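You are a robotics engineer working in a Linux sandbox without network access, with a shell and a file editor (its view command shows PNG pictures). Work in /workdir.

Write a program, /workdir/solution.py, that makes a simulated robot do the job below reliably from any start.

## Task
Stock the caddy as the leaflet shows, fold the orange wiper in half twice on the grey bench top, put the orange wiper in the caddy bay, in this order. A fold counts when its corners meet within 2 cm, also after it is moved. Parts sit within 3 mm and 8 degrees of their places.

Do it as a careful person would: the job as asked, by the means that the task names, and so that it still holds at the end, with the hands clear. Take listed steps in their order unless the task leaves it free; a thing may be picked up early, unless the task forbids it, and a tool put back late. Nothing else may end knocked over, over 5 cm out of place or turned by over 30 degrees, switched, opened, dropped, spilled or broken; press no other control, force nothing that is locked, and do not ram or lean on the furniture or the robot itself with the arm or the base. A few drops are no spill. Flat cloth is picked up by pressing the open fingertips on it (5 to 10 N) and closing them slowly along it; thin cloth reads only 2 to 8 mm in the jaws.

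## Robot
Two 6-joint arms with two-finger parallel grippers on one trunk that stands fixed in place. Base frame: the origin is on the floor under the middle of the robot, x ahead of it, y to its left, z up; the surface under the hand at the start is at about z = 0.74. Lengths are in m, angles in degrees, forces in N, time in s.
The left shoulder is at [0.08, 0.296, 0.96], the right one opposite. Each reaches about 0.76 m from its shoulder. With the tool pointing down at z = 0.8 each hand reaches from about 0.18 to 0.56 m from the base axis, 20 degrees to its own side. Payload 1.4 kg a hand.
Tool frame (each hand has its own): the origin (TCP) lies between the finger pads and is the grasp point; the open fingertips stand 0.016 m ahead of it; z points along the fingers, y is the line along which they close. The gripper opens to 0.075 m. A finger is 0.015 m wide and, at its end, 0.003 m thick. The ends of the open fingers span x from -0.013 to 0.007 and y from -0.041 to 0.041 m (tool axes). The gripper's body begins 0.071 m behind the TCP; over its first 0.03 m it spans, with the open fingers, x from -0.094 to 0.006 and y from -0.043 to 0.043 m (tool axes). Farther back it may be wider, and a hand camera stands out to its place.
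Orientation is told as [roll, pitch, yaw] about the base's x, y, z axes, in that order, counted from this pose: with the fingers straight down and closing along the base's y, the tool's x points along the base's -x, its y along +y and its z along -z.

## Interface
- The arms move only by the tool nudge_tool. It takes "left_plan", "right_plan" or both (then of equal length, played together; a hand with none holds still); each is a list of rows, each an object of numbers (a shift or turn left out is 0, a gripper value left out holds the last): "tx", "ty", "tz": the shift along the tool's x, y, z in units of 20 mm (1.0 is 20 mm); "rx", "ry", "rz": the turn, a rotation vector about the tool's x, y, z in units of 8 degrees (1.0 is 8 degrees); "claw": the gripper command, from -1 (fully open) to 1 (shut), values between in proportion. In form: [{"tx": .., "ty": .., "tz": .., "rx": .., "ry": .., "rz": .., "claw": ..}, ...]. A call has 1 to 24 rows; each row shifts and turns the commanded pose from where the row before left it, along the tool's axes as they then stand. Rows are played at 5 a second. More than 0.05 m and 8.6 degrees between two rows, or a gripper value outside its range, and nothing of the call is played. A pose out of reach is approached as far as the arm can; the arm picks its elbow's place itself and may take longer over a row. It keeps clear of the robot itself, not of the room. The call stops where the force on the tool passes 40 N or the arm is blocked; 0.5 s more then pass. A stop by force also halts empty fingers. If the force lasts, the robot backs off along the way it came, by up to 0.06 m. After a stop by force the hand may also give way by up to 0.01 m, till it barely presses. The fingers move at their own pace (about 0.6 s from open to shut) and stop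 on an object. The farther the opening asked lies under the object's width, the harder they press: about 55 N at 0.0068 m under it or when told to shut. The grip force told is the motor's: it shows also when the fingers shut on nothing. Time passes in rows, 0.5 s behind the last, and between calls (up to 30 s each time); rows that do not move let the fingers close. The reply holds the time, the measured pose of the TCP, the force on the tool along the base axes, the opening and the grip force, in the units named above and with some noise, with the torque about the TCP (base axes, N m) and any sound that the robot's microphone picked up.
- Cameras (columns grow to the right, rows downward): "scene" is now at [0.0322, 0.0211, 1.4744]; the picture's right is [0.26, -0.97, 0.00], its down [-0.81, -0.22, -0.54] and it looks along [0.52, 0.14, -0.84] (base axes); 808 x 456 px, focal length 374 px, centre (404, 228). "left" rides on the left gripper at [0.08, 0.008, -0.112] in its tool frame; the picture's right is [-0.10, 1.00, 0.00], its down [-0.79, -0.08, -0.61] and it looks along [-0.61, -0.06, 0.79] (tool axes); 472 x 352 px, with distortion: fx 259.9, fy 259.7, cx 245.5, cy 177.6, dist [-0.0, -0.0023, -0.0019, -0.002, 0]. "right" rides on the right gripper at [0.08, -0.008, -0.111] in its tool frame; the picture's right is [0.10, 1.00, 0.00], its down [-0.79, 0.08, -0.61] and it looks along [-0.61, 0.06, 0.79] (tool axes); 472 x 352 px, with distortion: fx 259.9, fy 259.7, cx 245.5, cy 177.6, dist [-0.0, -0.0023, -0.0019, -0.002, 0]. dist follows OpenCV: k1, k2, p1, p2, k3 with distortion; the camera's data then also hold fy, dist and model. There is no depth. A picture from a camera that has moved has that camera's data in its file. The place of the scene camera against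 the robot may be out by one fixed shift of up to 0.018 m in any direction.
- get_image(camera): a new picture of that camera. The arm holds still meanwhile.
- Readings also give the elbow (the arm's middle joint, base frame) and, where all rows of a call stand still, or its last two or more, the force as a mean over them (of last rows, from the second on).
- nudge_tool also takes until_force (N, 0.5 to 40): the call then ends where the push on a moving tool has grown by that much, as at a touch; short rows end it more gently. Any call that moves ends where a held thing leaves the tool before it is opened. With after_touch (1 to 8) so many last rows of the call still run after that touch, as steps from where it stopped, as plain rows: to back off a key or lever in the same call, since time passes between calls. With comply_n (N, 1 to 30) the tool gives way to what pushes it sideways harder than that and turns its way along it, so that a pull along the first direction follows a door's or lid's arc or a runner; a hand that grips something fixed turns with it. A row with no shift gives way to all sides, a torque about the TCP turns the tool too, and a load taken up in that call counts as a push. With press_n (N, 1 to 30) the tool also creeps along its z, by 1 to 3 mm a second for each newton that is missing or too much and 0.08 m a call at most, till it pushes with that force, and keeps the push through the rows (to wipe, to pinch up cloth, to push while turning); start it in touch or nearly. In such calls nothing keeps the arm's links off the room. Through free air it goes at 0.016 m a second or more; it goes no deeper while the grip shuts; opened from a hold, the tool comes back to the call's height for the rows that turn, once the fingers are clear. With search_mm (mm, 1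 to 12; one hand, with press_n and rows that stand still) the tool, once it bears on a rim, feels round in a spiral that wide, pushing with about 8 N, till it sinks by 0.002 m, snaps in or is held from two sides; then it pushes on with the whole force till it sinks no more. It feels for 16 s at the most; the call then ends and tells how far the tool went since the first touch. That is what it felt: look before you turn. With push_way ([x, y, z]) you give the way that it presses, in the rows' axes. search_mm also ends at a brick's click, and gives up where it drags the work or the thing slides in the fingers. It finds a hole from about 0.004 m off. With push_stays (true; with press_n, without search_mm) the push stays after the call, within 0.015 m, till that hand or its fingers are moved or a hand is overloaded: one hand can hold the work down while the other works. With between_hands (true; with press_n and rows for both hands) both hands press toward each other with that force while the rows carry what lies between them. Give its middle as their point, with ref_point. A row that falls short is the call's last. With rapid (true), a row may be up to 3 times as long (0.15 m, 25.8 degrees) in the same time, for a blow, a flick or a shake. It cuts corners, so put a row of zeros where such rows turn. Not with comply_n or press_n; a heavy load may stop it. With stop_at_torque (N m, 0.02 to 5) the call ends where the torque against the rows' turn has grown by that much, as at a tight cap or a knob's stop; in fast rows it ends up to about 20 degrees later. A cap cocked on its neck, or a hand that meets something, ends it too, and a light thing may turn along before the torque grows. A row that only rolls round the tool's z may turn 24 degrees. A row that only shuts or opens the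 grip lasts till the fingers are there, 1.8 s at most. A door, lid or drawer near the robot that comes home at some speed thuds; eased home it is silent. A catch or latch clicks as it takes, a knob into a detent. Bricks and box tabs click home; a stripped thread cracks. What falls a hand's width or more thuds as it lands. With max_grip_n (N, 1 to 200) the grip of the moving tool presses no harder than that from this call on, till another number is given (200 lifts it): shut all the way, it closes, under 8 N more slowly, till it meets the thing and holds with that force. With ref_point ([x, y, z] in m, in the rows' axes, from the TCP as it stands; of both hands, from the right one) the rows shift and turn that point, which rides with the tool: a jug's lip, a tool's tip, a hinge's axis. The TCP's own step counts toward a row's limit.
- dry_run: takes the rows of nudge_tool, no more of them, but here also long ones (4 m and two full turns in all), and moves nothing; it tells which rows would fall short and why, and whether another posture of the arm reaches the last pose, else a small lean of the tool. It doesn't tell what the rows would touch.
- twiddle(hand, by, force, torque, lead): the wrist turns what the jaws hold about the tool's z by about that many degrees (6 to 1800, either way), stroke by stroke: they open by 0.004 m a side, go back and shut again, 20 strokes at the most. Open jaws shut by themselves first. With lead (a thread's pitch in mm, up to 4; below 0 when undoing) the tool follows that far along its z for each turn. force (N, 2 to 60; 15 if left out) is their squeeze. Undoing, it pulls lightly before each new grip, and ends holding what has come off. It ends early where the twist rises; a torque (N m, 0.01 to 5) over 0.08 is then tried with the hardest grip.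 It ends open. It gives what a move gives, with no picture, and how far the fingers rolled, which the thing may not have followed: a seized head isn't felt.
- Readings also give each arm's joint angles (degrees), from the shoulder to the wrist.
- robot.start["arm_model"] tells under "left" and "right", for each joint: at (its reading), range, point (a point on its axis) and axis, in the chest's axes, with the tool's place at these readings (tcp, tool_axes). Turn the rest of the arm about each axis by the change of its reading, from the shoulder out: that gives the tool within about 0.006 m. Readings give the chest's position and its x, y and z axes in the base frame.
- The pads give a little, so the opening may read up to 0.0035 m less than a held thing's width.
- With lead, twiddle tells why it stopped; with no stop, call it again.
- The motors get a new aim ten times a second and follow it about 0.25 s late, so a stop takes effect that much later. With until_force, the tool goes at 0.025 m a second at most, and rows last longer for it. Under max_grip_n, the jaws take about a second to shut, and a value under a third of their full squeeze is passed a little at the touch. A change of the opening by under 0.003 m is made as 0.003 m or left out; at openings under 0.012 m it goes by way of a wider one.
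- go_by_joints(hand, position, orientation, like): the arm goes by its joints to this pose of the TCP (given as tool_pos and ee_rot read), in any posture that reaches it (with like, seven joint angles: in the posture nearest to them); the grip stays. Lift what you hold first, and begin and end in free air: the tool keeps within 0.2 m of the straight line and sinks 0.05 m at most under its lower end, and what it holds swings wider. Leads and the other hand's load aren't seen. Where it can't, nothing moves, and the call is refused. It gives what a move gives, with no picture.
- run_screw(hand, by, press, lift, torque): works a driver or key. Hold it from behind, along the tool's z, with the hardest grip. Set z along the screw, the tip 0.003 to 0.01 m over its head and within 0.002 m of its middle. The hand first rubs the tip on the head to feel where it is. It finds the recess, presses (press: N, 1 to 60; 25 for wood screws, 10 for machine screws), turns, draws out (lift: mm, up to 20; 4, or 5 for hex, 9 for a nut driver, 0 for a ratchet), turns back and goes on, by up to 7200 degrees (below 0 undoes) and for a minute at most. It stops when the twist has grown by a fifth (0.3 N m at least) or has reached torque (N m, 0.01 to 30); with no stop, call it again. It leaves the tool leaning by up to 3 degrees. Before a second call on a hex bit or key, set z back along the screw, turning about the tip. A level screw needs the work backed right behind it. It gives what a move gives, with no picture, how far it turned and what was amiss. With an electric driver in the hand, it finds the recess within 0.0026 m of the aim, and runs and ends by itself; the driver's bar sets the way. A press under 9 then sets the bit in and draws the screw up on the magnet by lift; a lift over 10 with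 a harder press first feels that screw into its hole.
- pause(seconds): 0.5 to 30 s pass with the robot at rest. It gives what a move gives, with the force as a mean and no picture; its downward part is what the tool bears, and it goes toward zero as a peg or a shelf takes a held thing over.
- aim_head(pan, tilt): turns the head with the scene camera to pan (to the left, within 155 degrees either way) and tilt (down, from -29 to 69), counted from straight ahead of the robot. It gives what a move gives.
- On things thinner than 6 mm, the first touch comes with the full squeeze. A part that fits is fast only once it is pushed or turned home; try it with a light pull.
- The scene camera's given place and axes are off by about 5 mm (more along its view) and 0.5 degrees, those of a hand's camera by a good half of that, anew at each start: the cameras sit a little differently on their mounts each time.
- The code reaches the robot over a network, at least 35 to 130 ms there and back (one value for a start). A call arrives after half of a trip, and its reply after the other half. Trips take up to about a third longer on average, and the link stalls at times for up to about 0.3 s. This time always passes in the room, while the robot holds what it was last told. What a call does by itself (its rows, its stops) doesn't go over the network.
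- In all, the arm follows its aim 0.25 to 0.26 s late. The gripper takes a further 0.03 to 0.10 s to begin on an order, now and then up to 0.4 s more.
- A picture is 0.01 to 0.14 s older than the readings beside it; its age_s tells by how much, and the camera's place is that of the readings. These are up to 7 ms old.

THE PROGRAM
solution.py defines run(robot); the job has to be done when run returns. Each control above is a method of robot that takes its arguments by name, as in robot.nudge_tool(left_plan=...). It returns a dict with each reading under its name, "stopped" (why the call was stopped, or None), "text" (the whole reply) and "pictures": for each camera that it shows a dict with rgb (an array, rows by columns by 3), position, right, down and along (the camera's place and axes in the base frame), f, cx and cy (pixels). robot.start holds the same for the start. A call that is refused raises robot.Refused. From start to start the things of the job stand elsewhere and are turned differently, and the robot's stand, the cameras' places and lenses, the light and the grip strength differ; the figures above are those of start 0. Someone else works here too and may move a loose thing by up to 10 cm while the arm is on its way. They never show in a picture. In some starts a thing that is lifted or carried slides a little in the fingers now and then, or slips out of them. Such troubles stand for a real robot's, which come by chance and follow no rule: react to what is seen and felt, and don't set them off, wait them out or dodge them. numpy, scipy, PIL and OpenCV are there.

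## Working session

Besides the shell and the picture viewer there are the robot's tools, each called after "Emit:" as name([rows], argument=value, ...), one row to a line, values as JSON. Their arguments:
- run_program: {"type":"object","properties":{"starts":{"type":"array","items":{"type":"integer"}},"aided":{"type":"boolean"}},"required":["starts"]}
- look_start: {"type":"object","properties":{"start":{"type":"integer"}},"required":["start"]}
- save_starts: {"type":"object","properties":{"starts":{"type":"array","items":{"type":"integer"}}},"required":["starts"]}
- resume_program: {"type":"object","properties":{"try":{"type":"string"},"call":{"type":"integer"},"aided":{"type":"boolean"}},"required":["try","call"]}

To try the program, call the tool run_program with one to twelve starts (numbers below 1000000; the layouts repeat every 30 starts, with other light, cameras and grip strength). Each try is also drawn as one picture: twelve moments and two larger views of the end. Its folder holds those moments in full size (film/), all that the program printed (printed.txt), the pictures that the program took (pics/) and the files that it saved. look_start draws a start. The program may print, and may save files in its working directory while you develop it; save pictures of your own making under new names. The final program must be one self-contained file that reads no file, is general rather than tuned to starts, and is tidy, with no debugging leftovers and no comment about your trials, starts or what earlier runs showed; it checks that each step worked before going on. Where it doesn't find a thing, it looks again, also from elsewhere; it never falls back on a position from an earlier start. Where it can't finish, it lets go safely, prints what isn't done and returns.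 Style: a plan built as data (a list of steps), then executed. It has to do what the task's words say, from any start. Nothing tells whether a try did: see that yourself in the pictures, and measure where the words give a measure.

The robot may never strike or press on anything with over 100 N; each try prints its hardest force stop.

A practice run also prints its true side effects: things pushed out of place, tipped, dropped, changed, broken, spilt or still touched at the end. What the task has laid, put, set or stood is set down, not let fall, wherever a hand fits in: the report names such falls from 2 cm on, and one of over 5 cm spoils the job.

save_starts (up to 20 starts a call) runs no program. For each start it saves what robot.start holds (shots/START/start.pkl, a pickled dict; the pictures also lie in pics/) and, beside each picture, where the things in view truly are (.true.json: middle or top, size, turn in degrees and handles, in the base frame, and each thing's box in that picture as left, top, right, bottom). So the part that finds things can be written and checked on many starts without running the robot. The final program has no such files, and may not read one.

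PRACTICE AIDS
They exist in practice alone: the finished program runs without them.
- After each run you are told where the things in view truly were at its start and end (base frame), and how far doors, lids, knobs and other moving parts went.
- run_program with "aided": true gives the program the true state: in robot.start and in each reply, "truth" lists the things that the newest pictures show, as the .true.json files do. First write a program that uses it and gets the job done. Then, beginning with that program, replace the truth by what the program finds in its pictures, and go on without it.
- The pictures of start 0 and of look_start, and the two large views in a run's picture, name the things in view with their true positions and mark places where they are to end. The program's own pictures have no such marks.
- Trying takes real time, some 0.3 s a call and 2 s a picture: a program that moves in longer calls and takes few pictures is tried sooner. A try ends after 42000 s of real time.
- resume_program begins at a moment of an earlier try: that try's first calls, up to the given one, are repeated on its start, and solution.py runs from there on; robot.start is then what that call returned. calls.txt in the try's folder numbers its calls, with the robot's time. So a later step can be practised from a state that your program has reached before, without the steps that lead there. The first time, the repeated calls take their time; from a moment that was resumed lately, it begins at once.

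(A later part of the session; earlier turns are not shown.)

Emit:
resume_program(try="211_start10", call=101, aided=true)

```text
start 10: the program ran to its end; ended at 379 s after 131 calls; force stops 0; side effects: none; picture: runs/212_start10/film.png
truly, at the start (base frame, m): oil bottle middle [0.657, 0.218, 0.784], turned -141.0 degrees; spirit bottle middle [0.432, 0.379, 0.778], turned 60.0 degrees; grease pot middle [0.621, 0.282, 0.764], turned 175.0 degrees; polish bottle middle [0.462, 0.266, 0.774], turned -141.0 degrees; brass brush middle [0.516, 0.292, 0.781], turned -58.0 degrees; go gauge middle [0.35, 0.187, 0.773], turned -100.0 degrees; loupe middle [0.541, 0.198, 0.761], turned 136.0 degrees; no-go gauge middle [0.447, 0.313, 0.773], turned -69.0 degrees; bristle brush middle [0.448, 0.192, 0.781], turned -62.0 degrees; orange wiper middle [0.545, -0.233, 0.762], its own corners [[0.55, -0.249, 0.741], [0.5, -0.331, 0.749], [0.569, -0.22, 0.741], [0.552, -0.126, 0.741]], 21% lying open; grey bench top top [0.648, -0.16, 0.74], turned -90.0 degrees; caddy bay top [0.448, 0.055, 0.744], turned -90.0 degrees; care caddy middle [0.498, 0.055, 0.752], turned -90.0 degrees
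truly, at the end (base frame, m): oil bottle middle [0.657, 0.218, 0.784], turned -141.0 degrees; grease pot middle [0.621, 0.282, 0.764], turned 175.0 degrees; swab tube middle [0.716, 0.376, 0.78], turned 49.0 degrees; go gauge middle [0.35, 0.187, 0.773], turned -100.0 degrees; loupe middle [0.541, 0.198, 0.761], turned 136.0 degrees; bristle brush middle [0.448, 0.192, 0.781], turned -62.0 degrees; orange wiper middle [0.445, 0.053, 0.75], its own corners [[0.378, -0.022, 0.746], [0.387, -0.022, 0.747], [0.391, -0.018, 0.745], [0.378, -0.01, 0.756]], 26% lying open; grey bench top top [0.648, -0.16, 0.74], turned -90.0 degrees; care caddy middle [0.498, 0.055, 0.752], turned -90.0 degrees
```

```bash
cd /workdir/dev; sed -i 's/"ST \\|TROUBLE/"ST \\|PLIES\\|TROUBLE/' T.sh; ./T.sh
```

```text
c3 fold2 L (1,-3,2) R (-2,-1,7)
c5 taking L (1,-3,2) R (-2,-1,7)
c13 closed [0.0027]
c20 down (-1,2,6) (7,20,33) (9,31,34) all 47
c24 fold2 (-2,2,5) (-10,-1,9) (-4,18,18) all 26
c24 RESULT fold2 True
c24 creased 0.38
c30 ironed v9 (-2,2,6) (-11,0,12) (-3,18,17) all 25
c37 ironed v10 (-2,2,6) (-10,-1,10) (-1,19,17) all 26
c44 ironed v11 (10,-2,4) (2,-5,10) (10,13,17) all 24
c46 iron2 (10,-2,4) (2,-5,10) (10,13,17) all 24
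c53 ironed v13 (9,-2,3) (1,-6,6) (10,10,12) all 19
c60 ironed v14 (9,-3,3) (1,-6,6) (10,10,11) all 19
c62 PLIES 15 r (-14,-9)(-9,-17)=19
c62 look (9,-3,3) (1,-6,6) (10,10,11) all 19
c68 drawn 0.040 0.022 (10,-2,0) (4,-4,0) (2,1,15) all 17
c70 ironed v17 (8,-4,2) (0,-9,2) (-1,1,12) all 14
c72 PLIES 18 r (-49,-1)(-48,-3)=49
c72 look (8,-4,2) (0,-9,2) (-1,1,12) all 14
c78 drawn 0.062 0.017 (1,-3,1) (-3,-9,1) (-8,1,0) all 11
c80 ironed v20 (0,-3,2) (-9,-12,0) (-20,4,2) all 21
c82 iron2 (0,-3,2) (-9,-12,0) (-20,4,2) all 21
c84 PLIES 22 r (-46,15)(-35,-1)=48
c84 look (0,-3,2) (-9,-12,0) (-20,4,2) all 21
c84 RESULT iron2 False
c86 taking (0,-3,2) (-9,-12,0) (-20,4,2) all 21
c93 closed [0.003]
c96 down (-5,2,5) (-15,0,7) (-13,13,10) all 21
c101 stow (-5,1,5) (-15,0,7) (-13,21,8) all 26
c101 RESULT stow True
c108 ironed v27 (-5,1,5) (-16,1,7) (-11,18,10) all 23
c116 ironed v28 (-3,-2,5) (-14,-3,7) (-7,12,10) all 17
c118 PLIES 29 l (-9,-12)(-7,-14)=16
c118 look (-3,-2,5) (-14,-3,7) (-7,12,10) all 17
c123 drawn 0.032 0.019 (-1,1,1) (-9,4,1) (-11,9,15) all 21
c125 ironed v31 (-4,-4,2) (-13,-4,1) (-13,8,11) all 19
c127 PLIES 32 l (-5,-9)(-3,-10)=11
c127 look (-4,-4,2) (-13,-4,1) (-13,8,11) all 19
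c129 bay (-4,-4,2) (-13,-4,1) (-13,8,11) all 19
c131 PLIES 34 l (-5,-10)(-5,-11)=12
c131 look (-4,-4,2) (-13,-4,1) (-13,8,11) all 19
c131 RESULT bay True
```

```bash
cd /workdir/dev; python3 pl.py 'iron2|bay' 212; cp ../view/v.png /tmp/a.png; python3 full.py 4 0.74 212_start10:8,9,10,11,16,18,21,33; python3 -c "
import cv2,numpy as np
a=cv2.imread('/tmp/a.png');b=cv2.imread('/workdir/view/v.png');cv2.imwrite('/workdir/view/v.png',np.vstack([a[:,:b.shape[1]],b]))"; head -1 ../runs/212_start10/log.txt | cut -c1-40; tail -1 ../runs/212_start10/log.txt
```

```text
[453s c1 t178.9] track left 9 0.6
[947s c131 t378.8] ST RESULT bay True
```

View /workdir/view/v.png

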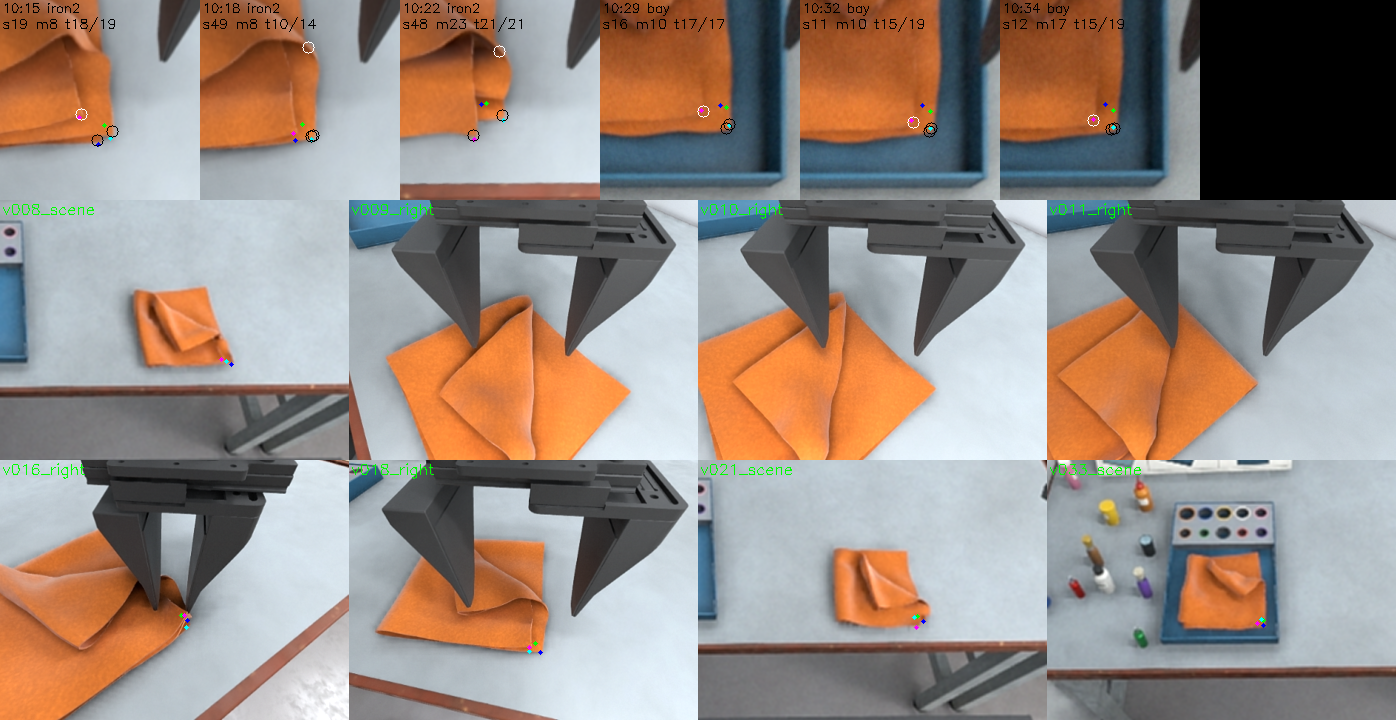

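```bash
cd /workdir/dev; wc -l src/*; cat src/66_folding.py
```

```text
   109 src/00_head.py
   308 src/10_arm.py
   105 src/20_view.py
   152 src/25_things.py
   286 src/30_deck.py
   167 src/35_parts.py
   198 src/40_room.py
   232 src/45_survey.py
   344 src/50_stocking.py
   182 src/60_wiper.py
   225 src/62_handling.py
   180 src/64_spreading.py
   451 src/66_folding.py
   121 src/90_run.py
  3060 total
# ---------------------------------------------------------------- folding the wiper

HALF_SIDE = 0.148
TAUT = 0.003
# For a number of plies: how deep their edge is gathered, how high the finger on them stands, and the weight on the fingers.
GATHERS = {1: (0.032, 0.0014, 4.5), 2: (0.036, 0.0038, 4.5), 4: (0.04, 0.0065, 5.0)}
# The patch of bench, along the edge and inward from the fingertips, that shows once all plies are gathered.
BARED = Chart((-0.02, -0.024), (-0.005, -0.015), 0.002)
# Stations of a held edge: how far it is inward of its place, and how high.
DRAWING = [(0.292, 0.303), (0.231, 0.256), (0.165, 0.216), (0.099, 0.161), (0.05, 0.099), (0.017, 0.047), (0, 0.008)]
TRAILING = [(0.215, 0.165), (0.19, 0.128), (0.15, 0.112), (0.11, 0.095), (0.07, 0.068), (0.03, 0.035), (0, 0.012)]
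# Stretches of the way over the second fold, each with the hand's roll, turn and lean at its end.
FLIPPING = [([(0.26, 0.05), (0.23, 0.088), (0.173, 0.11), (0.121, 0.1)], (-35, -30, 15)),
            ([(0.072, 0.067)], (-50, -25, 10)),
            ([(0.048, 0.042), (0.035, 0.026), (0.03, 0.014)], (-60, 0, 0))]
# Stations of the crease on its way into the bay: how far it is left of the bay's middle, and how high.
INTO_BAY = [(-0.24, 0.075), (-0.16, 0.085), (-0.08, 0.085), (-0.015, 0.06), (0.027, 0.035), (0.048, 0.012)]
END_GAP, CREEP = 0.03, 0.007
CORNER_OPENING, STROKE = 0.036, 0.066
CREASED = 0.09


@dataclass
class Hem:
    """An edge of the wiper with a corner for each hand. The cloth lies ahead of it, or behind it if it is mirrored."""

    corners: dict
    mirrored: bool = False

    @classmethod
    def near(cls, outline, heading=180):
        """The side of a four-sided outline that faces a heading."""
        return cls({hand: outline.frame[(outline.frame @ level(heading - 45 * side)).argmax()] for hand, side in SIDE.items()})

    @classmethod
    def running(cls, corner, heading, length, mirrored=False):
        return cls({"left": corner, "right": corner + length * level(heading)}, mirrored)

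    @property
    def middle(self):
        return np.mean(list(self.corners.values()), 0)

    @property
    def length(self):
        return np.linalg.norm(self.corners["right"] - self.corners["left"])

    @property
    def along(self):
        return unit(self.corners["right"] - self.corners["left"])

    @property
    def inward(self):
        return np.cross(UP, self.along) * (-1 if self.mirrored else 1)

    def ways(self, hand):
        """The directions of the cloth's two edges from a corner."""
        return np.array([self.inward, SIDE[hand] * self.along])


def smooth_hem(outline, far, depth, within):
    """The near or far hem, if it has its full length and the cloth lies smooth for a depth behind it."""
    for left, right in permutations(outline.corners, 2):
        hem = Hem({"left": left.point, "right": right.point}, far)
        offsets = (outline.points[outline.sure] - hem.middle) @ np.c_[hem.along, hem.inward]
        along, inward = offsets[offsets[:, 1] < depth].T
        flaws = [abs(hem.length - WIPER_SIDE), left.blunt, right.blunt, np.abs(np.minimum(WIPER_SIDE / 2 - np.abs(along), inward)).max()]
        if hem.along[1] < -0.75 and max(flaws) < 0.1: dbg('hem', far, np.round(flaws, 3), round(outline.area / WIPER_SIDE**2, 2))  #dbg
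        if hem.along[1] < -0.75 and max(flaws) < within:
            return hem


def near_hem(outline, within=0.02):
    return smooth_hem(outline, False, 0.04, within)


def gather(edge, inward, facing, plies):
    """A pinch that takes all plies at a point of an edge: one fingertip pins them, the other sweeps along the bench."""
    depth, rise, weight = GATHERS[plies]
    place = edge + (depth - 0.008) / 2 * inward + (BENCH_Z - WIPER_Z + 0.0008 + 0.33 * rise) * UP
    return Pinch(place, inward, depth + 0.008, inward * (depth + 0.008) / 2, facing, rise=rise, weight=weight)


def edge_gathers(hem, hand, inset):
    inside = SIDE[hand] * hem.along
    return [gather(hem.corners[hand] + (gap + inset) * inside, hem.inward, facing * inside, 1) for facing, gap in ((1, 0.006), (-1, 0.021))]


def middle_pleats(line, hand):
    """Pleats that raise the end of a line across the cloth."""
    inside = SIDE[hand] * line.along
    return [Pinch(line.corners[hand] + gap * inside, level(heading_of(line.inward) + turn), facing=facing * inside, cost=(turn / 10) ** 2)
            for facing, gap in ((1, 0.01), (-1, 0.024)) for turn in (0, -15, 15, -30, 30) if facing == SIDE[hand]]


def hem_holds(room, hem, pinches_at):
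    """Holds for both hands at the ends of an edge, or None."""
    if hem is None or min(corner[0] for corner in hem.corners.values()) < room.front + 0.008:
        return None
    holds, cost = best_holds(room, {hand: pinches_at(hem, hand) for hand in SIDE})
    dbg('chosen', cost, holds and [(round(h.heading), h.lean) for h in holds.values()])  #dbg
    return holds if cost < 40 else None


def ends_on(outline, line):
    """A line across the cloth, with its ends on the outline."""
    along, across = ((outline.points - line.middle) @ np.c_[line.along, line.inward]).T
    ends = {hand: along[(np.abs(across) < 0.015) & (side * along < 0)] for hand, side in SIDE.items()}
    return Hem({hand: line.middle + line.along * np.median(np.r_[each, 0]) for hand, each in ends.items()})


def middle_line(room, outline):
    """The line across the middle of the open cloth, measured from the hem that trailed, and the holds for its ends; or None."""
    hem = room.trailed is not None and smooth_hem(outline, room.trailed == 0, HALF_SIDE + 0.02, 0.023)
    if hem:
        middle = ends_on(outline, Hem({hand: corner + HALF_SIDE * hem.inward for hand, corner in hem.corners.items()}))
        holds = hem_holds(room, middle, middle_pleats)
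        return holds and (middle, holds)


def lies_flat(rig, room, outline):
    """Whether the cloth lies open and square, where the hands can take it."""
    return bool(outline.area > 0.915 * WIPER_SIDE**2 and middle_line(room, outline))


def lies_halved(rig, room, outline, within=0.03):
    return bool(outline.misfit(HALF_SIDE, 2 * HALF_SIDE) < within and Hem.near(outline).length > 1.5 * HALF_SIDE)


def lies_stacked(rig, room, outline, within=0.04):
    return outline.misfit(HALF_SIDE, HALF_SIDE) < within


def lies_in_bay(rig, room, outline):
    offsets = carry(np.linalg.inv(room.caddy), outline.points) - BAY_MIDDLE
    return np.abs(offsets[:, :2]).max() < BAY_HALF + 0.008 and lies_stacked(rig, room, outline)


def corner_offsets(outline, hem, corner, depth, within=0.025):
    """How far inward of a hem's expected corner its edge and, for a depth, its side show; None for what is hidden."""
    offsets = (outline.points[outline.sure] - hem.corners[corner]) @ hem.ways(corner).T
    found = [None, None]
    for axis, last in enumerate((0.075, depth)):
        run = offsets[:, 1 - axis] - (found[0] or 0)
        near = (np.abs(offsets[:, axis]) < within) & (run > 0.006) & (run < last)
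        if near.sum() > 10:
            found[axis] = np.median(offsets[near, axis])
    dbg('edge off', corner, found)  #dbg
    return found


def sight_edge(rig, edge, within=0.025, depth=0.045):
    """The edge with its corners where the hands' cameras show them."""
    corners = {}
    for hand, corner in edge.corners.items():
        across, along = corner_offsets(Outline(rig.look(hand), corner), edge, hand, depth, within)
        corners[hand] = corner + (across or 0) * edge.inward + (along or 0) * SIDE[hand] * edge.along
    return replace(edge, corners=corners)


def take_hem(rig, room, hem, holds, sighted=True):
    """Take an edge, sighted again from close by; tells the holds and where each lies from its corner, along the edge and inward."""
    if holds is None:
        raise Trouble("the hands cannot take the wiper where it lies")
    hover_over(rig, room, holds, 0.04)
    seen = sight_edge(rig, hem) if sighted else hem
    holds = {hand: hold.moved(pose_of(seen.corners[hand] - hem.corners[hand])) for hand, hold in holds.items()}
    caught = pinch_up(rig, holds)
    again = {hand: hold.moved(pose_of(0.009 * SIDE[hand] * hem.along)) for hand, hold in holds.items() if hand not in caught}
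    if again:
        hover_over(rig, room, again, 0.025)
        caught |= close_on(rig, again)
    holds = {hand: caught[hand] for hand in SIDE}
    offsets = {hand: (hold.pinch.at(0) - seen.corners[hand]) @ np.c_[seen.along, seen.inward] for hand, hold in holds.items()}
    return holds, {hand: offset - [SIDE[hand] * TAUT, 0] for hand, offset in offsets.items()}


def hinged(along):
    """The stiffness of hands that turn most easily about an edge."""
    return np.r_[6 - 5.5 * along[:2] ** 2, 3]


def tracks_over(place, offsets, stations):
    """Ways for both hands through stations: distances inward of their places on an edge, and heights."""
    return {hand: place.corners[hand] + offset @ [place.along, place.inward] + np.asarray(stations) @ [place.inward, UP] for hand, offset in offsets.items()}


def axes_of(holds):
    return {hand: hold.axes for hand, hold in holds.items()}


def hang_and_lay(rig, room, hem, axes, offsets, place, stations):
    """Lift a held edge to the first station over a place and go through the others; tells the hands' axes for that place."""
    turn = turn_about_z(wrapped(heading_of(place.along) - heading_of(hem.along)))
    axes, tracks = {hand: turn[:3, :3] @ each for hand, each in axes.items()}, tracks_over(place, offsets, stations)
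    carry_wiper(rig, room, {hand: track[0] for hand, track in tracks.items()}, axes, stiffness=hinged(unit(hem.along + place.along)))
    rig.look('scene'); W('hanging'); ST('hang')  #dbg
    lead_wiper(rig, room, {hand: track[1:] for hand, track in tracks.items()}, axes, stiffness=hinged(place.along))
    return axes


def open_along(rig, way, weight, opening=0.04, hands=SIDE):
    """Open the hands while they move along a way by half of their opening, and lift them."""
    [rig.look(hand) for hand in hands]; ST('down')  #dbg
    openings = line(0.003, opening, 8)
    rig.press({hand: [shifted(rig.arms[hand].pose, each / 2 * way) for each in openings] for hand in hands},
              dict.fromkeys(hands, [weight * (0.7 * way - UP)] * len(openings)), dict.fromkeys(hands, openings))
    lift_off(rig, dict.fromkeys(hands, weight), 0.045)


def draw_back(rig, room, near, holds):
    """Hang the open cloth from its near hem and lay it out toward the robot."""
    place = Hem.running(working_corner(room) + [0.006, 0.015, 0], -92, WIPER_SIDE)
    holds, offsets = take_hem(rig, room, near, holds)
    axes = hang_and_lay(rig, room, near, axes_of(holds), offsets, place, DRAWING)
    ends = tracks_over(place, offsets, [0, BENCH_Z - WIPER_Z])
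    touch_down(rig, {hand: at_tip(end, axes[hand]) for hand, end in ends.items()}, dict.fromkeys(SIDE, 3.0))
    open_along(rig, -place.inward, 3.0)
    room.trailed = 0


def turn_over(rig, room, near, holds, sighted=True):
    """Hang the open cloth from its near hem and lay it out away from the robot, so that the other hem comes near."""
    place = Hem.running(working_corner(room) + [0.31, -0.005, 0.012], -90, min(near.length + 0.025, WIPER_SIDE), mirrored=True)
    holds, offsets = take_hem(rig, room, near, holds, sighted)
    hang_and_lay(rig, room, near, axes_of(holds), offsets, place, DRAWING)
    let_go(rig, room)
    room.trailed = 180


def fold_first(rig, room, outline):
    """Lift the cloth by its middle line until the halves hang, and lay them down with their corners toward the robot."""
    if not lies_flat(rig, room, outline):
        raise Trouble("the wiper does not lie flat")
    middle, holds = middle_line(room, outline)
    dbg_flat()  #dbg
    place = Hem.running(working_corner(room) + [0.15, -0.015, 0], -90, WIPER_SIDE, mirrored=True)
    holds, offsets = take_hem(rig, room, middle, holds, sighted=False)
    hang_and_lay(rig, room, middle, axes_of(holds), offsets, place, TRAILING)
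    open_along(rig, -place.inward, 0.0)
    room.goes = []


def corner_pleats(hem, corner, inset=0.01):
    """Pleats along a hem that take the top ply alone, at an inset from one of its corners."""
    inward, way = hem.ways(corner)
    place = hem.corners[corner] + 0.009 * inward + (inset + CORNER_OPENING / 2) * way
    return [Pinch(place, way, CORNER_OPENING, way * CORNER_OPENING / 2, inward, weight=6.0)]


def stroke_to(end, inward, facing=None, cost=0, rise=0.0012):
    """A pinch that is to be opened, so that its outer fingertip glides to an end."""
    return Pinch(end + STROKE / 2 * inward + 0.001 * UP, -inward, STROKE, inward * STROKE / 2, facing, cost, rise, weight=5.0)


def corner_strokes(hem, corner, inset):
    """Strokes along either edge that end at an inset from a corner."""
    return [stroke_to(hem.corners[corner] + (0.019 - 0.003 * facing) * aside + inset * way, way, facing * aside, cost)
            for cost, (aside, way) in zip((0, 10), permutations(hem.ways(corner))) for facing in (1, -1)]


def in_turns(rig, room, pinches):
    """Holds for the pinches: for both hands at once if there is room, else for one while the other is out of the way."""
    holds = len(pinches) == 2 and best_holds(room, pinches)[0]
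    if holds:
        yield holds
        return
    for hand, some in pinches.items():
        park(rig, room, [other(hand)])
        yield choose_holds(room, {hand: some}, rig.arms[other(hand)].balls)


def top_outline(room, outline):
    """The folded cloth's outline at the height of its upper plies."""
    return Outline(outline.view, z=room.floor(outline.middle) + 0.003)


def corners_to_mind(room, outline):
    """The near edge of the folded cloth, and for each hand that is needed the end of it where the cloth's corners lie."""
    hem = Hem.near(top_outline(room, outline))
    if hem.length > 1.5 * HALF_SIDE:
        return hem, {hand: hand for hand in SIDE}
    return hem, {"left" if hem.middle[1] > 0 else "right": "right"}


def work_fingers(rig, room, pinches, first, last):
    """Set fingertips down at one opening and bring them to another: one of them pins the plies while the other moves."""
    openings = line(first, last, int(abs(last - first) / 0.0055) + 1)
    for holds in in_turns(rig, room, pinches):
        hover_over(rig, room, holds, 0.035, first)
        weights = {hand: hold.pinch.weight for hand, hold in holds.items()}
        misses = touch_down(rig, {hand: hold.pose(first) for hand, hold in holds.items()}, weights)
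        pushes = {hand: 3 * np.sign(first - last) * unit(hold.pinch.drift) - weights[hand] * UP for hand, hold in holds.items()}
        rig.press({hand: [shifted(hold.pose(each), misses[hand]) for each in openings] for hand, hold in holds.items()},
                  {hand: [push] * len(openings) for hand, push in pushes.items()}, dict.fromkeys(holds, openings))
        first > last and ([rig.look(hand) for hand in holds], ST(f'drawn {first:.3f} {last:.3f}'))  #dbg
        lift_off(rig, weights, 0.035)
        [rig.look(hand) for hand in holds]; ST(f'ironed v{_D.n-1}')  #dbg


def stroke(rig, room, pinches):
    work_fingers(rig, room, pinches, 0.003, STROKE)


def sight_plies(rig, room, outline):
    """Where the folded cloth's corners lie: the top ply's corner and the outline's tips, from close by."""
    (hem, corners), found = corners_to_mind(room, outline), {}
    for holds in in_turns(rig, room, {hand: corner_pleats(hem, corner) for hand, corner in corners.items()}):
        hover_over(rig, room, holds, 0.045, FULL_OPENING)
        found |= {hand: ply_corners(rig.look(hand), hem.corners[corners[hand]], hem.ways(corners[hand])) for hand in holds}
    dbg_plies(hem, found, outline)  #dbg
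    return found


def draw_up(rig, room, hand, top, ways, shortfalls):
    """Draw the top ply's corner out by its shortfalls along both edges, toward a fingertip that pins the plies under it."""
    inward, shortfall = unit(shortfalls) @ ways, np.linalg.norm(shortfalls)
    opening = shortfall + 0.013 / unit(shortfalls).max()
    place = top + 0.018 * ways.sum(0) - opening / 2 * inward
    work_fingers(rig, room, {hand: [Pinch(place, inward, opening, -inward * opening / 2, rise=0.001, weight=5.5)]},
                 opening, opening - shortfall + 0.004)


def smooth_corners(rig, room, outline):
    """Stroke curls and ripples out of the folded cloth's corners, and draw the top ply out where it falls short."""
    hem, corners = corners_to_mind(room, outline)
    for inset in (0.0, 0.008):
        stroke(rig, room, {hand: corner_strokes(hem, corner, inset) for hand, corner in corners.items()})
    for _ in range(2):
        drawn = False
        for hand, (top, *others) in sight_plies(rig, room, outline).items():
            ways = hem.ways(corners[hand])
            shortfalls = np.maximum(((top - others) @ ways.T).max(0), 0)
            if 0.012 < np.linalg.norm(shortfalls) < 0.05:
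                draw_up(rig, room, hand, top, ways, shortfalls)
                drawn = True
        if not drawn:
            break


def smooth_stack(rig, room, outline):
    """Roll out the far corner if it has lagged behind in the second fold, and smooth the near one."""
    dbg('ST creased', round(outline.creased, 3))  #dbg
    if outline.creased > CREASED:
        far = Hem.near(top_outline(room, outline), 0)
        diagonal = unit(far.ways("left").sum(0))
        for end in (0.08, 0.045, 0.015):
            stroke(rig, room, {"right": [stroke_to(far.corners["left"] + end * diagonal, diagonal, rise=0.004)]})
        outline = look_over(rig, room)
    smooth_corners(rig, room, outline)


def corners_meet(rig, room, outline, within):
    return all(pdist(points).max() < within for points in sight_plies(rig, room, outline).values())


def halves_match(rig, room, outline):
    return corners_meet(rig, room, outline, 0.02) and lies_halved(rig, room, outline, 0.02)


def quarters_match(rig, room, outline):
    return corners_meet(rig, room, outline, 0.025) and lies_stacked(rig, room, outline, 0.025)


def rests_in_bay(rig, room, outline):
    return quarters_match(rig, room, outline) and lies_in_bay(rig, room, outline)


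def reopen(rig, room, outline):
    """Open the cloth that lies folded in half by its top ply."""
    hem = Hem({hand: points[0] for hand, points in sight_plies(rig, room, outline).items()})
    turn_over(rig, room, hem, choose_holds(room, {hand: corner_pleats(hem, hand, 0.032) for hand in SIDE}), sighted=False)


def side_edge(outline, hand):
    """The folded cloth's edge on a hand's side, from its near corner to its far one."""
    edge = Hem.near(outline, 90 * SIDE[hand])
    return Hem({"left": edge.corners[other(hand)], "right": edge.corners[hand]}, mirrored=hand == "left")


def sight_corner(rig, hand, edge, depth=0.045):
    """The edge moved to where a hand's camera shows its near corner."""
    across, along = corner_offsets(Outline(rig.look(hand), edge.corners["left"], edge.middle[2]), edge, "left", depth)
    shift = (across or 0) * edge.inward + (along or 0) * edge.along
    return replace(edge, corners={each: point + shift for each, point in edge.corners.items()})


def rolled(axes, roll, turn=0, lean=0):
    """Axes of a hand that has rolled about the edge that it holds, its back toward the left, and then turned and leaned."""
    rolling = Rotation.from_rotvec(roll * level(heading_of(axes[:, 1]) + 90), degrees=True)
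    return (Rotation.from_euler("zy", [turn, -lean], degrees=True) * rolling).as_matrix() @ axes


def slip_off(rig, hand, opening):
    """Open a hand with its lower finger at rest, and draw it back, out from under the edge that it held."""
    rig.look(hand); ST('down')  #dbg
    _, across, ahead = rig.arms[hand].pose[:3, :3].T
    rig.shift({hand: opening / 2 * across * np.sign(across[2])}, jaws={hand: opening}, rest=2)
    rig.shift({hand: -0.06 * ahead}, step=0.012)


def stays_behind(view, edge):
    """Whether a ply still lies on the bench beside the fingers that have gathered an edge."""
    places = at_height(tip_of(view.tool), edge.middle[2]) + BARED.points(0)[..., :2] @ [edge.along, edge.inward]
    dbg_behind(view, places)  #dbg
    return view.sample(view.project(places), wiper_cover(view)).mean() > 0.4


def take_edge(rig, room, edge, inset, plies):
    """Gather all plies of an edge with the right hand, at an inset from its near corner; tells the hold and the edge as seen."""
    park(rig, room, ["left"])
    pinch = gather(edge.corners["left"] + inset * edge.along, edge.inward, edge.along, plies)
    holds = choose_holds(room, {"right": [pinch]}, rig.arms["left"].balls)
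    hover_over(rig, room, holds, 0.04)
    seen = sight_corner(rig, "right", edge)
    ST('taking')  #dbg
    return close_on(rig, {"right": holds["right"].moved(pose_of(seen.middle - edge.middle))})["right"], seen


def fold_second(rig, room, outline):
    """Take the doubled cloth's left end and bring it over onto the right one."""
    goal = side_edge(outline, "right")
    hold, edge = take_edge(rig, room, side_edge(outline, "left"), END_GAP, 2)
    if stays_behind(rig.look("right"), edge):
        back = hold.pinch.at(0) - 0.01 * edge.inward + np.outer([0.025, 0.012], UP)
        lead_wiper(rig, room, {"right": back}, {"right": rolled(hold.axes, 30)}, stiffness=hinged(edge.along))
        slip_off(rig, "right", 0.035)
        raise Trouble("the fingers did not catch both plies")
    inset = (hold.pinch.at(0) - edge.corners["left"]) @ edge.along
    for stations, angles in FLIPPING:
        track = goal.corners["left"] + (inset - CREEP) * goal.along + np.array(stations) @ [goal.inward, UP]
        lead_wiper(rig, room, {"right": track}, {"right": rolled(hold.axes, *angles)}, stiffness=hinged(goal.along), step=0.02, rest=2)
        if stations is not FLIPPING[-1][0]:
            goal = sight_corner(rig, "right", goal, 0.03)
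    rig.settle({"right": at_tip(track[-1], rig.arms["right"].pose[:3, :3])}, within=0.003, tries=1)
    dbg('aims', goal.corners["left"], track[-1], tips(rig))  #dbg
    slip_off(rig, "right", 0.016)


def stow_wiper(rig, room, outline):
    """Take the folded cloth by the middle of its crease and draw it over the rim into the bay, with its corners trailing."""
    crease = side_edge(top_outline(room, outline), "left")
    hold, crease = take_edge(rig, room, crease, crease.length / 2 + 0.003, 4)
    start, (ahead, left, _) = hold.pinch.at(0), room.caddy[:3, :3].T
    stations = at_height(carry(room.caddy, BAY_MIDDLE), BAY_Z) + np.array(INTO_BAY) @ [left, UP]
    track = [start + 0.06 * UP, *(each for each in stations[:-2] if (each - start) @ left > 0.03), *stations[-2:]]
    axes = rolled(hold.axes, 30, heading_of(ahead) - heading_of(crease.along))
    lead_wiper(rig, room, {"right": track}, {"right": axes}, np.minimum(line(0, 3, len(track)), 1), stiffness=hinged(ahead), step=0.02)
    rig.look('scene'); ST('down')  #dbg
    rig.shift({"right": 0.004 * left}, jaws={"right": 0.016}, rest=2)
    rig.shift({"right": 0.02 * left + 0.008 * UP}, step=0.01)
    rig.shift({"right": 0.045 * UP - 0.005 * left})
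```

```bash
cd /workdir/dev; cat src/90_run.py; cat src/64_spreading.py
```

```text
# ---------------------------------------------------------------- the job


# The time on the robot's clock from which on a failed step is not tried again, and the same for a vital one.
PATIENCE = {False: 5000, True: 6000}


@dataclass
class Step:
    """A step of the job: how it is done, how its result is checked, and how the robot gets clear after trouble.

    A step that has spoilt the work goes back to the one named by back_to. When its tries or the
    time are used up, the job goes on without it, unless it is vital.
    """

    name: str
    do: Callable
    check: Callable
    recover: Callable
    tries: int
    back_to: str = None
    vital: bool = False


def wiper_step(name, do, check, tries, **options):
    def act(rig, room):
        outline, room.wiper = room.wiper or look_over(rig, room), None
        do(rig, room, outline)

    def verify(rig, room):
        room.wiper = look_over(rig, room)
        return check(rig, room, room.wiper)

    return Step(name, act, verify, let_go, tries, **options)


def make_plan():
    spreading = "spread the wiper out"
    stocking = [Step(f"put the {kind.name} into its socket", partial(stock, kind), partial(is_seated, kind), regain_parts, tries=6) for kind in KINDS]
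    return [
        Step("find the parts", survey_room, lambda rig, room: not missing_kinds(room), regain_parts, tries=2),
        *stocking,
        Step("see that the caddy is stocked", survey_room, is_stocked, regain_parts, tries=3, back_to=stocking[0].name),
        Step("free the hands", free_hands, lambda rig, room: not room.held, regain_parts, tries=3),
        wiper_step(spreading, spread_wiper, lies_flat, tries=90, vital=True),
        wiper_step("fold the wiper in half", fold_first, lies_halved, tries=20, back_to=spreading, vital=True),
        wiper_step("smooth the first fold", smooth_corners, halves_match, tries=20, back_to=spreading),
        wiper_step("fold the wiper in half again", fold_second, lies_stacked, tries=12, back_to=spreading, vital=True),
        wiper_step("smooth the second fold", smooth_stack, quarters_match, tries=12, back_to=spreading),
        wiper_step("put the wiper into the bay", stow_wiper, lies_in_bay, tries=12, back_to=spreading, vital=True),
        wiper_step("smooth the wiper in the bay", smooth_corners, rests_in_bay, tries=12, back_to=spreading),
    ]


def attempt(action, rig, room):
    """What an action gives, or the trouble that it ran into."""
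    try:
        return action(rig, room)
    except (Trouble, rig.robot.Refused, ValueError) as trouble:
        dbg_trouble(trouble)  #dbg
        print(f"Trouble: {trouble}")
        return Trouble(trouble)


def holds_good(step, rig, room):
    result = attempt(step.check, rig, room)
    return bool(result) and not isinstance(result, Trouble)


def execute(plan, rig, room):
    """Go through the plan, checking each step and repeating what has failed; tells the steps that are not done."""
    names, failures, undone, index = [step.name for step in plan], Counter(), set(), 0
    while index < len(plan):
        step = plan[index]
        dbg_step(step, rig, room)  #dbg
        outcome = attempt(step.do, rig, room)
        if isinstance(outcome, Trouble):
            attempt(step.recover, rig, room)
        elif holds_good(step, rig, room):
            dbg_result(step, room, True)  #dbg
            undone.discard(step.name)
            index += 1
            continue
        dbg_result(step, room, False)  #dbg
        failures[step.name] += 1
        undone.add(step.name)
        if failures[step.name] >= step.tries or rig.time > PATIENCE[step.vital]:
            if step.vital:
                return [name for name in names if name in undone or name in names[index:]]
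            index += 1
        elif step.back_to and not (isinstance(outcome, Trouble) and failures[step.name] % 3 and holds_good(plan[index - 1], rig, room)):
            index = names.index(step.back_to)
    return [name for name in names if name in undone]


def get_bearings(rig, _=None):
    """Find the caddy and the room, and fit the arms and the scene camera to them."""
    rig.swing({hand: park_pose(hand) for hand in SIDE})
    rig.take(rig.robot.aim_head(pan=0, tilt=HEAD_TILT))
    view = rig.look("scene")
    room = find_room(view, rig.arms)
    caddy = calibrate(rig, room)
    _D.caddy = caddy  #dbg
    view = rig.look("scene")
    rig.scene_error = fit_scene_camera(view, caddy, find_room(view, rig.arms).caddy)
    dbg_save("cal", sig=start_sig(rig.robot), caddy=caddy, arms={h: (a.errors, a.camera_error) for h, a in rig.arms.items()}, scene=rig.scene_error)  #dbg
    return replace(find_room(rig.look("scene"), rig.arms), caddy=caddy)


def run(robot):
    rig, plan = Rig(robot), make_plan()
    undone = [step.name for step in plan]
    for _ in range(3):
        room = attempt(get_bearings, rig, None)
        if not isinstance(room, Trouble):
            undone = execute(plan, rig, room)
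            attempt(free_hands, rig, room)
            break
    print("Not done: " + "; ".join(undone) if undone else "The job is done.")
# ---------------------------------------------------------------- spreading the wiper out

SIDE_GAP = 0.04
TIP_DEPTH = 0.019
DIAGONAL = WIPER_SIDE * np.sqrt(2)
# Ways of fingertips that lay cloth out, from hanging free to lying: the distance to go and the height, in lengths of the cloth.
LONG_WAY = [(1.22, 1.1), (1.02, 0.93), (0.79, 0.78), (0.53, 0.53), (0.27, 0.27)]


def working_corner(room):
    """Where the near left corner of the wiper is to lie: beside the caddy, in reach of both hands."""
    return np.array([max(room.front + 0.015, 0.275), min(room.caddy[1, 3] - CADDY_HALF[1] - SIDE_GAP, 0), WIPER_Z])


def pleats_near(room, outline, tip, inset=0.011):
    """For some directions the pleat nearest to a tip that has both fingertips on the cloth."""
    places = Chart(tip - 0.1, tip + 0.1, 0.002).points(WIPER_Z).reshape(-1, 3)
    places[:, 0] = np.maximum(places[:, 0], max(room.front + 0.012, 0.262))
    pinches = []
    for way in level(outline.inward_at(tip) + np.arange(-75, 90, 30)):
        draw = way * PLEAT_OPENING / 2
        inside = np.minimum(*(WIPER_CHART.read(outline.depth, places + side * draw) for side in (-1, 1)))
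        costs = np.linalg.norm(places - tip, axis=1) + 5 * np.maximum(inset - inside, 0)
        pinches.append(Pinch(places[costs.argmin()], way, drift=draw, cost=costs.min() / 0.01))
    return pinches


def gathers_near(room, outline, tip):
    """For some directions the pinch that stands astride a tip and pushes its edges together."""
    offsets = outline.points[np.linalg.norm(outline.points - tip, axis=1) < 0.03] - tip
    pinches = []
    for turn, facing in product((0, -15, 15, -30, 30), (1, -1)):
        ahead, across = level(outline.inward_at(tip) + turn + np.array([0, 90]))
        depth = TIP_DEPTH - 0.004 * facing
        sides = offsets[offsets @ ahead < depth + 0.002] @ across
        place = at_height(tip + (depth - 0.008) * ahead + across * (sides.min() + sides.max()) / 2, BENCH_Z)
        pinches.append(Pinch(place, across, max(np.ptp(sides), 0.02) + 0.016, 0.008 * ahead, facing * ahead,
                             (turn / 12) ** 2, weight=4.5))
    return pinches


def take_tips(rig, room, outline, wanted, pinches_near):
    """Pinch tips of the outline where a look from close by shows them; tells the heading of the cloth from each hand's own."""
    idle = next((arm.balls for hand, arm in rig.arms.items() if hand not in wanted), None)
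    pinches = {hand: pinches_near(room, outline, tip) for hand, tip in wanted.items()}
    holds = choose_holds(room, pinches, idle)
    hover_over(rig, room, holds, 0.06)
    for hand, tip in wanted.items():
        closer = Outline(rig.look(hand), holds[hand].pinch.place)
        near = np.linalg.norm(closer.points - tip, axis=1) < 0.035
        if not near.any():
            raise Trouble("the wiper is not where it was")
        nearest = np.flatnonzero(near)[(closer.points[near] @ level(outline.inward_at(tip))).argmin()]
        dbg('closer', hand, tip[:2], np.round(1e3 * (closer.points[nearest] - tip)[:2]), closer.sure[nearest])  #dbg
        if closer.sure[nearest] and pinches_near is gathers_near:
            pinches[hand] = gathers_near(room, closer, closer.points[nearest])
        elif closer.sure[nearest]:
            pinches[hand] = [pinch.moved(pose_of(closer.points[nearest] - tip)) for pinch in pinches[hand]]
        pinches[hand] = [replace(pinch, facing=level(holds[hand].heading)) for pinch in pinches[hand]
                         if pinch.facing is None or pinch.facing @ level(holds[hand].heading) > 0]
    holds = choose_holds(room, pinches, idle)
    hover_over(rig, room, holds, 0.03)
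    close_on(rig, holds)
    return {hand: outline.inward_at(tip) - holds[hand].heading for hand, tip in wanted.items()}


def take_one_ply(rig, room, hand, heading, choices):
    """Pinch the tip that points toward a heading; again and in other ways while that takes no ply or several."""
    for left, pinches_near in reversed(list(enumerate(reversed(choices)))):
        outline = Outline(rig.look("scene"))
        try:
            twists = take_tips(rig, room, outline, {hand: outline.farthest(heading)}, pinches_near)
            if rig.arms[hand].opening < ONE_PLY or not left:
                return twists
        except Trouble:
            if not left:
                raise
        let_go(rig, room, [hand])


def track_to(end, heading, length, way):
    return np.array([at_height(end - length * back * level(heading), WIPER_Z + length * up) for back, up in way] + [end])


def stretch(rig):
    """Draw the hands apart until the cloth between them is taut."""
    gain = 1
    while gain > 0.011 and span_of(rig) < DIAGONAL - 0.03:
        before = span_of(rig)
        rig.shift({"right": 0.022 * level(-90)}, step=0.012)
        gain = span_of(rig) - before
        dbg('stretch', round(before, 3), round(gain, 3), [arm.force[1] for arm in rig.arms.values()], [arm.opening for arm in rig.arms.values()])  #dbg


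def lay_out(rig, room, twists, end, heading, length):
    """Lift held cloth of a length until it hangs free and draw it out toward a heading, with the hands turned to let it trail.

    The left hand, or else the right one, comes down at the end; two hands keep the cloth taut between them.
    """
    track, both = track_to(end, heading, length, LONG_WAY), len(twists) == 2
    track[0, 2] = max(track[0, 2], WIPER_Z + 0.31)
    aside, axes = {"left": 0 * UP, "right": both * span_of(rig) * level(-90)}, {}
    for hand, twist in twists.items():
        radials = heading_of(track + aside[hand] - arm_root(hand))
        trail, most = heading + 180 + 45 * both * SIDE[hand] * np.cos(np.radians(heading)), 100 - np.ptp(radials) / 2
        axes[hand] = tool_axes(radials.mean() + np.clip(wrapped(trail - twist - radials.mean()), -most, most), 0)
    carry_wiper(rig, room, {hand: track[0] + aside[hand] for hand in twists}, axes)
    if both:
        stretch(rig)
        aside["right"] = (span_of(rig) - 0.004) * level(-90)
    rig.look('scene'); W('hanging')  #dbg
    lead_wiper(rig, room, {hand: track[1:] + aside[hand] for hand in twists}, axes)


def unfold(rig, room, heading):
    """Open the cloth corner by corner: what trails behind when it is drawn out is one of its own corners."""
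    start, length = working_corner(room) + 0.015 * UP, DIAGONAL - TIP_DEPTH
    for count in range(5):
        twists = take_one_ply(rig, room, "right", heading, (gathers_near, pleats_near))
        lay_out(rig, room, twists, start + [0.12, -0.07 - length, 0], -90, length - 0.02)
        offsets = Outline(rig.look("scene")).points - tips(rig)["right"]
        trailing = offsets[np.linalg.norm(offsets, axis=1).argmax()]
        heading = heading_of(trailing)
        dbg('# drawn', np.linalg.norm(trailing)); W('drawn')  #dbg
        if np.linalg.norm(trailing) > length - 0.055 - 0.015 * count:
            break
        let_go(rig, room)
    else:
        raise Trouble("the wiper does not fall open")
    twists |= take_one_ply(rig, room, "left", heading, (gathers_near, pleats_near))
    lay_out(rig, room, twists, start + [0.02, -0.03, 0], 180, DIAGONAL / 2)
    let_go(rig, room, ["right"])
    rig.look('scene'); dbg('# triangle'); W('triangle')  #dbg
    twists |= take_one_ply(rig, room, "right", 0, [partial(pleats_near, inset=inset) for inset in (0.02, 0.04, 0.011)])
    lay_out(rig, room, twists, working_corner(room) + [0.29, -0.02, 0.02], 0, 0.255)
    let_go(rig, room)
    room.trailed = 180


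def tip_cost(room, corner):
    """How little a tip of the outline promises to be one of the cloth's own corners."""
    return corner.blunt / 0.01 + abs(corner.angle - 90) / 20 + 0.03 / corner.lengths.min() + 5 * (corner.point[0] < room.front)


def fetch_back(rig, room, outline):
    """Take cloth that lies on the caddy, or where its tips cannot be had, to the free part of the bench."""
    places = outline.middle + np.r_[np.zeros((1, 3)), 0.04 * level(np.arange(0, 360, 60))] + 0.006 * UP
    pleats = [Pinch(place, level(heading), cost=1e3 * np.sum((place - outline.middle) ** 2))
              for place in places[WIPER_CHART.read(outline.depth, places) > 0.015] for heading in range(0, 180, 30)]
    holds = choose_holds(room, {"right": pleats}, rig.arms["left"].balls)
    hover_over(rig, room, holds, 0.05)
    close_on(rig, holds)
    lay_out(rig, room, {"right": 90 - holds["right"].heading}, working_corner(room) + [0.12, -0.3, 0.015], -90, 0.22)
    let_go(rig, room)


def spread_wiper(rig, room, outline):
    """One go at getting the cloth flat, by the means that its outline and the goes so far suggest."""
    park(rig, room)
    room.trailed = None
    clean, goes = near_hem(outline, 0.03), room.goes
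    near = clean or Hem({hand: outline.farthest(180 - 50 * side) for hand, side in SIDE.items()})
    is_open = outline.area > 0.62 * WIPER_SIDE**2 and near.length > 0.19 and (len(goes) < 5 or "unfold" in goes[-5:])
    holds = is_open and hem_holds(room, near, partial(edge_gathers, inset=0 if clean else 0.008))
    if outline.middle[1] > room.caddy[1, 3] - CADDY_HALF[1] or not holds and goes[-4:] == ["unfold"] * 4:
        goes.append("fetch")
        fetch_back(rig, room, outline)
    elif not goes and lies_halved(rig, room, outline, 0.045):
        goes.append("reopen")
        reopen(rig, room, outline)
    elif holds and clean and goes[-2:] != ["draw back"] * 2:
        goes.append("draw back")
        draw_back(rig, room, near, holds)
    elif holds:
        goes.append("turn over")
        turn_over(rig, room, near, holds)
    else:
        best = min(outline.corners, key=lambda corner: tip_cost(room, corner), default=None)
        goes.append("unfold")
        unfold(rig, room, heading_of(best.point - outline.middle) if goes[:-1] and best else -125)
```

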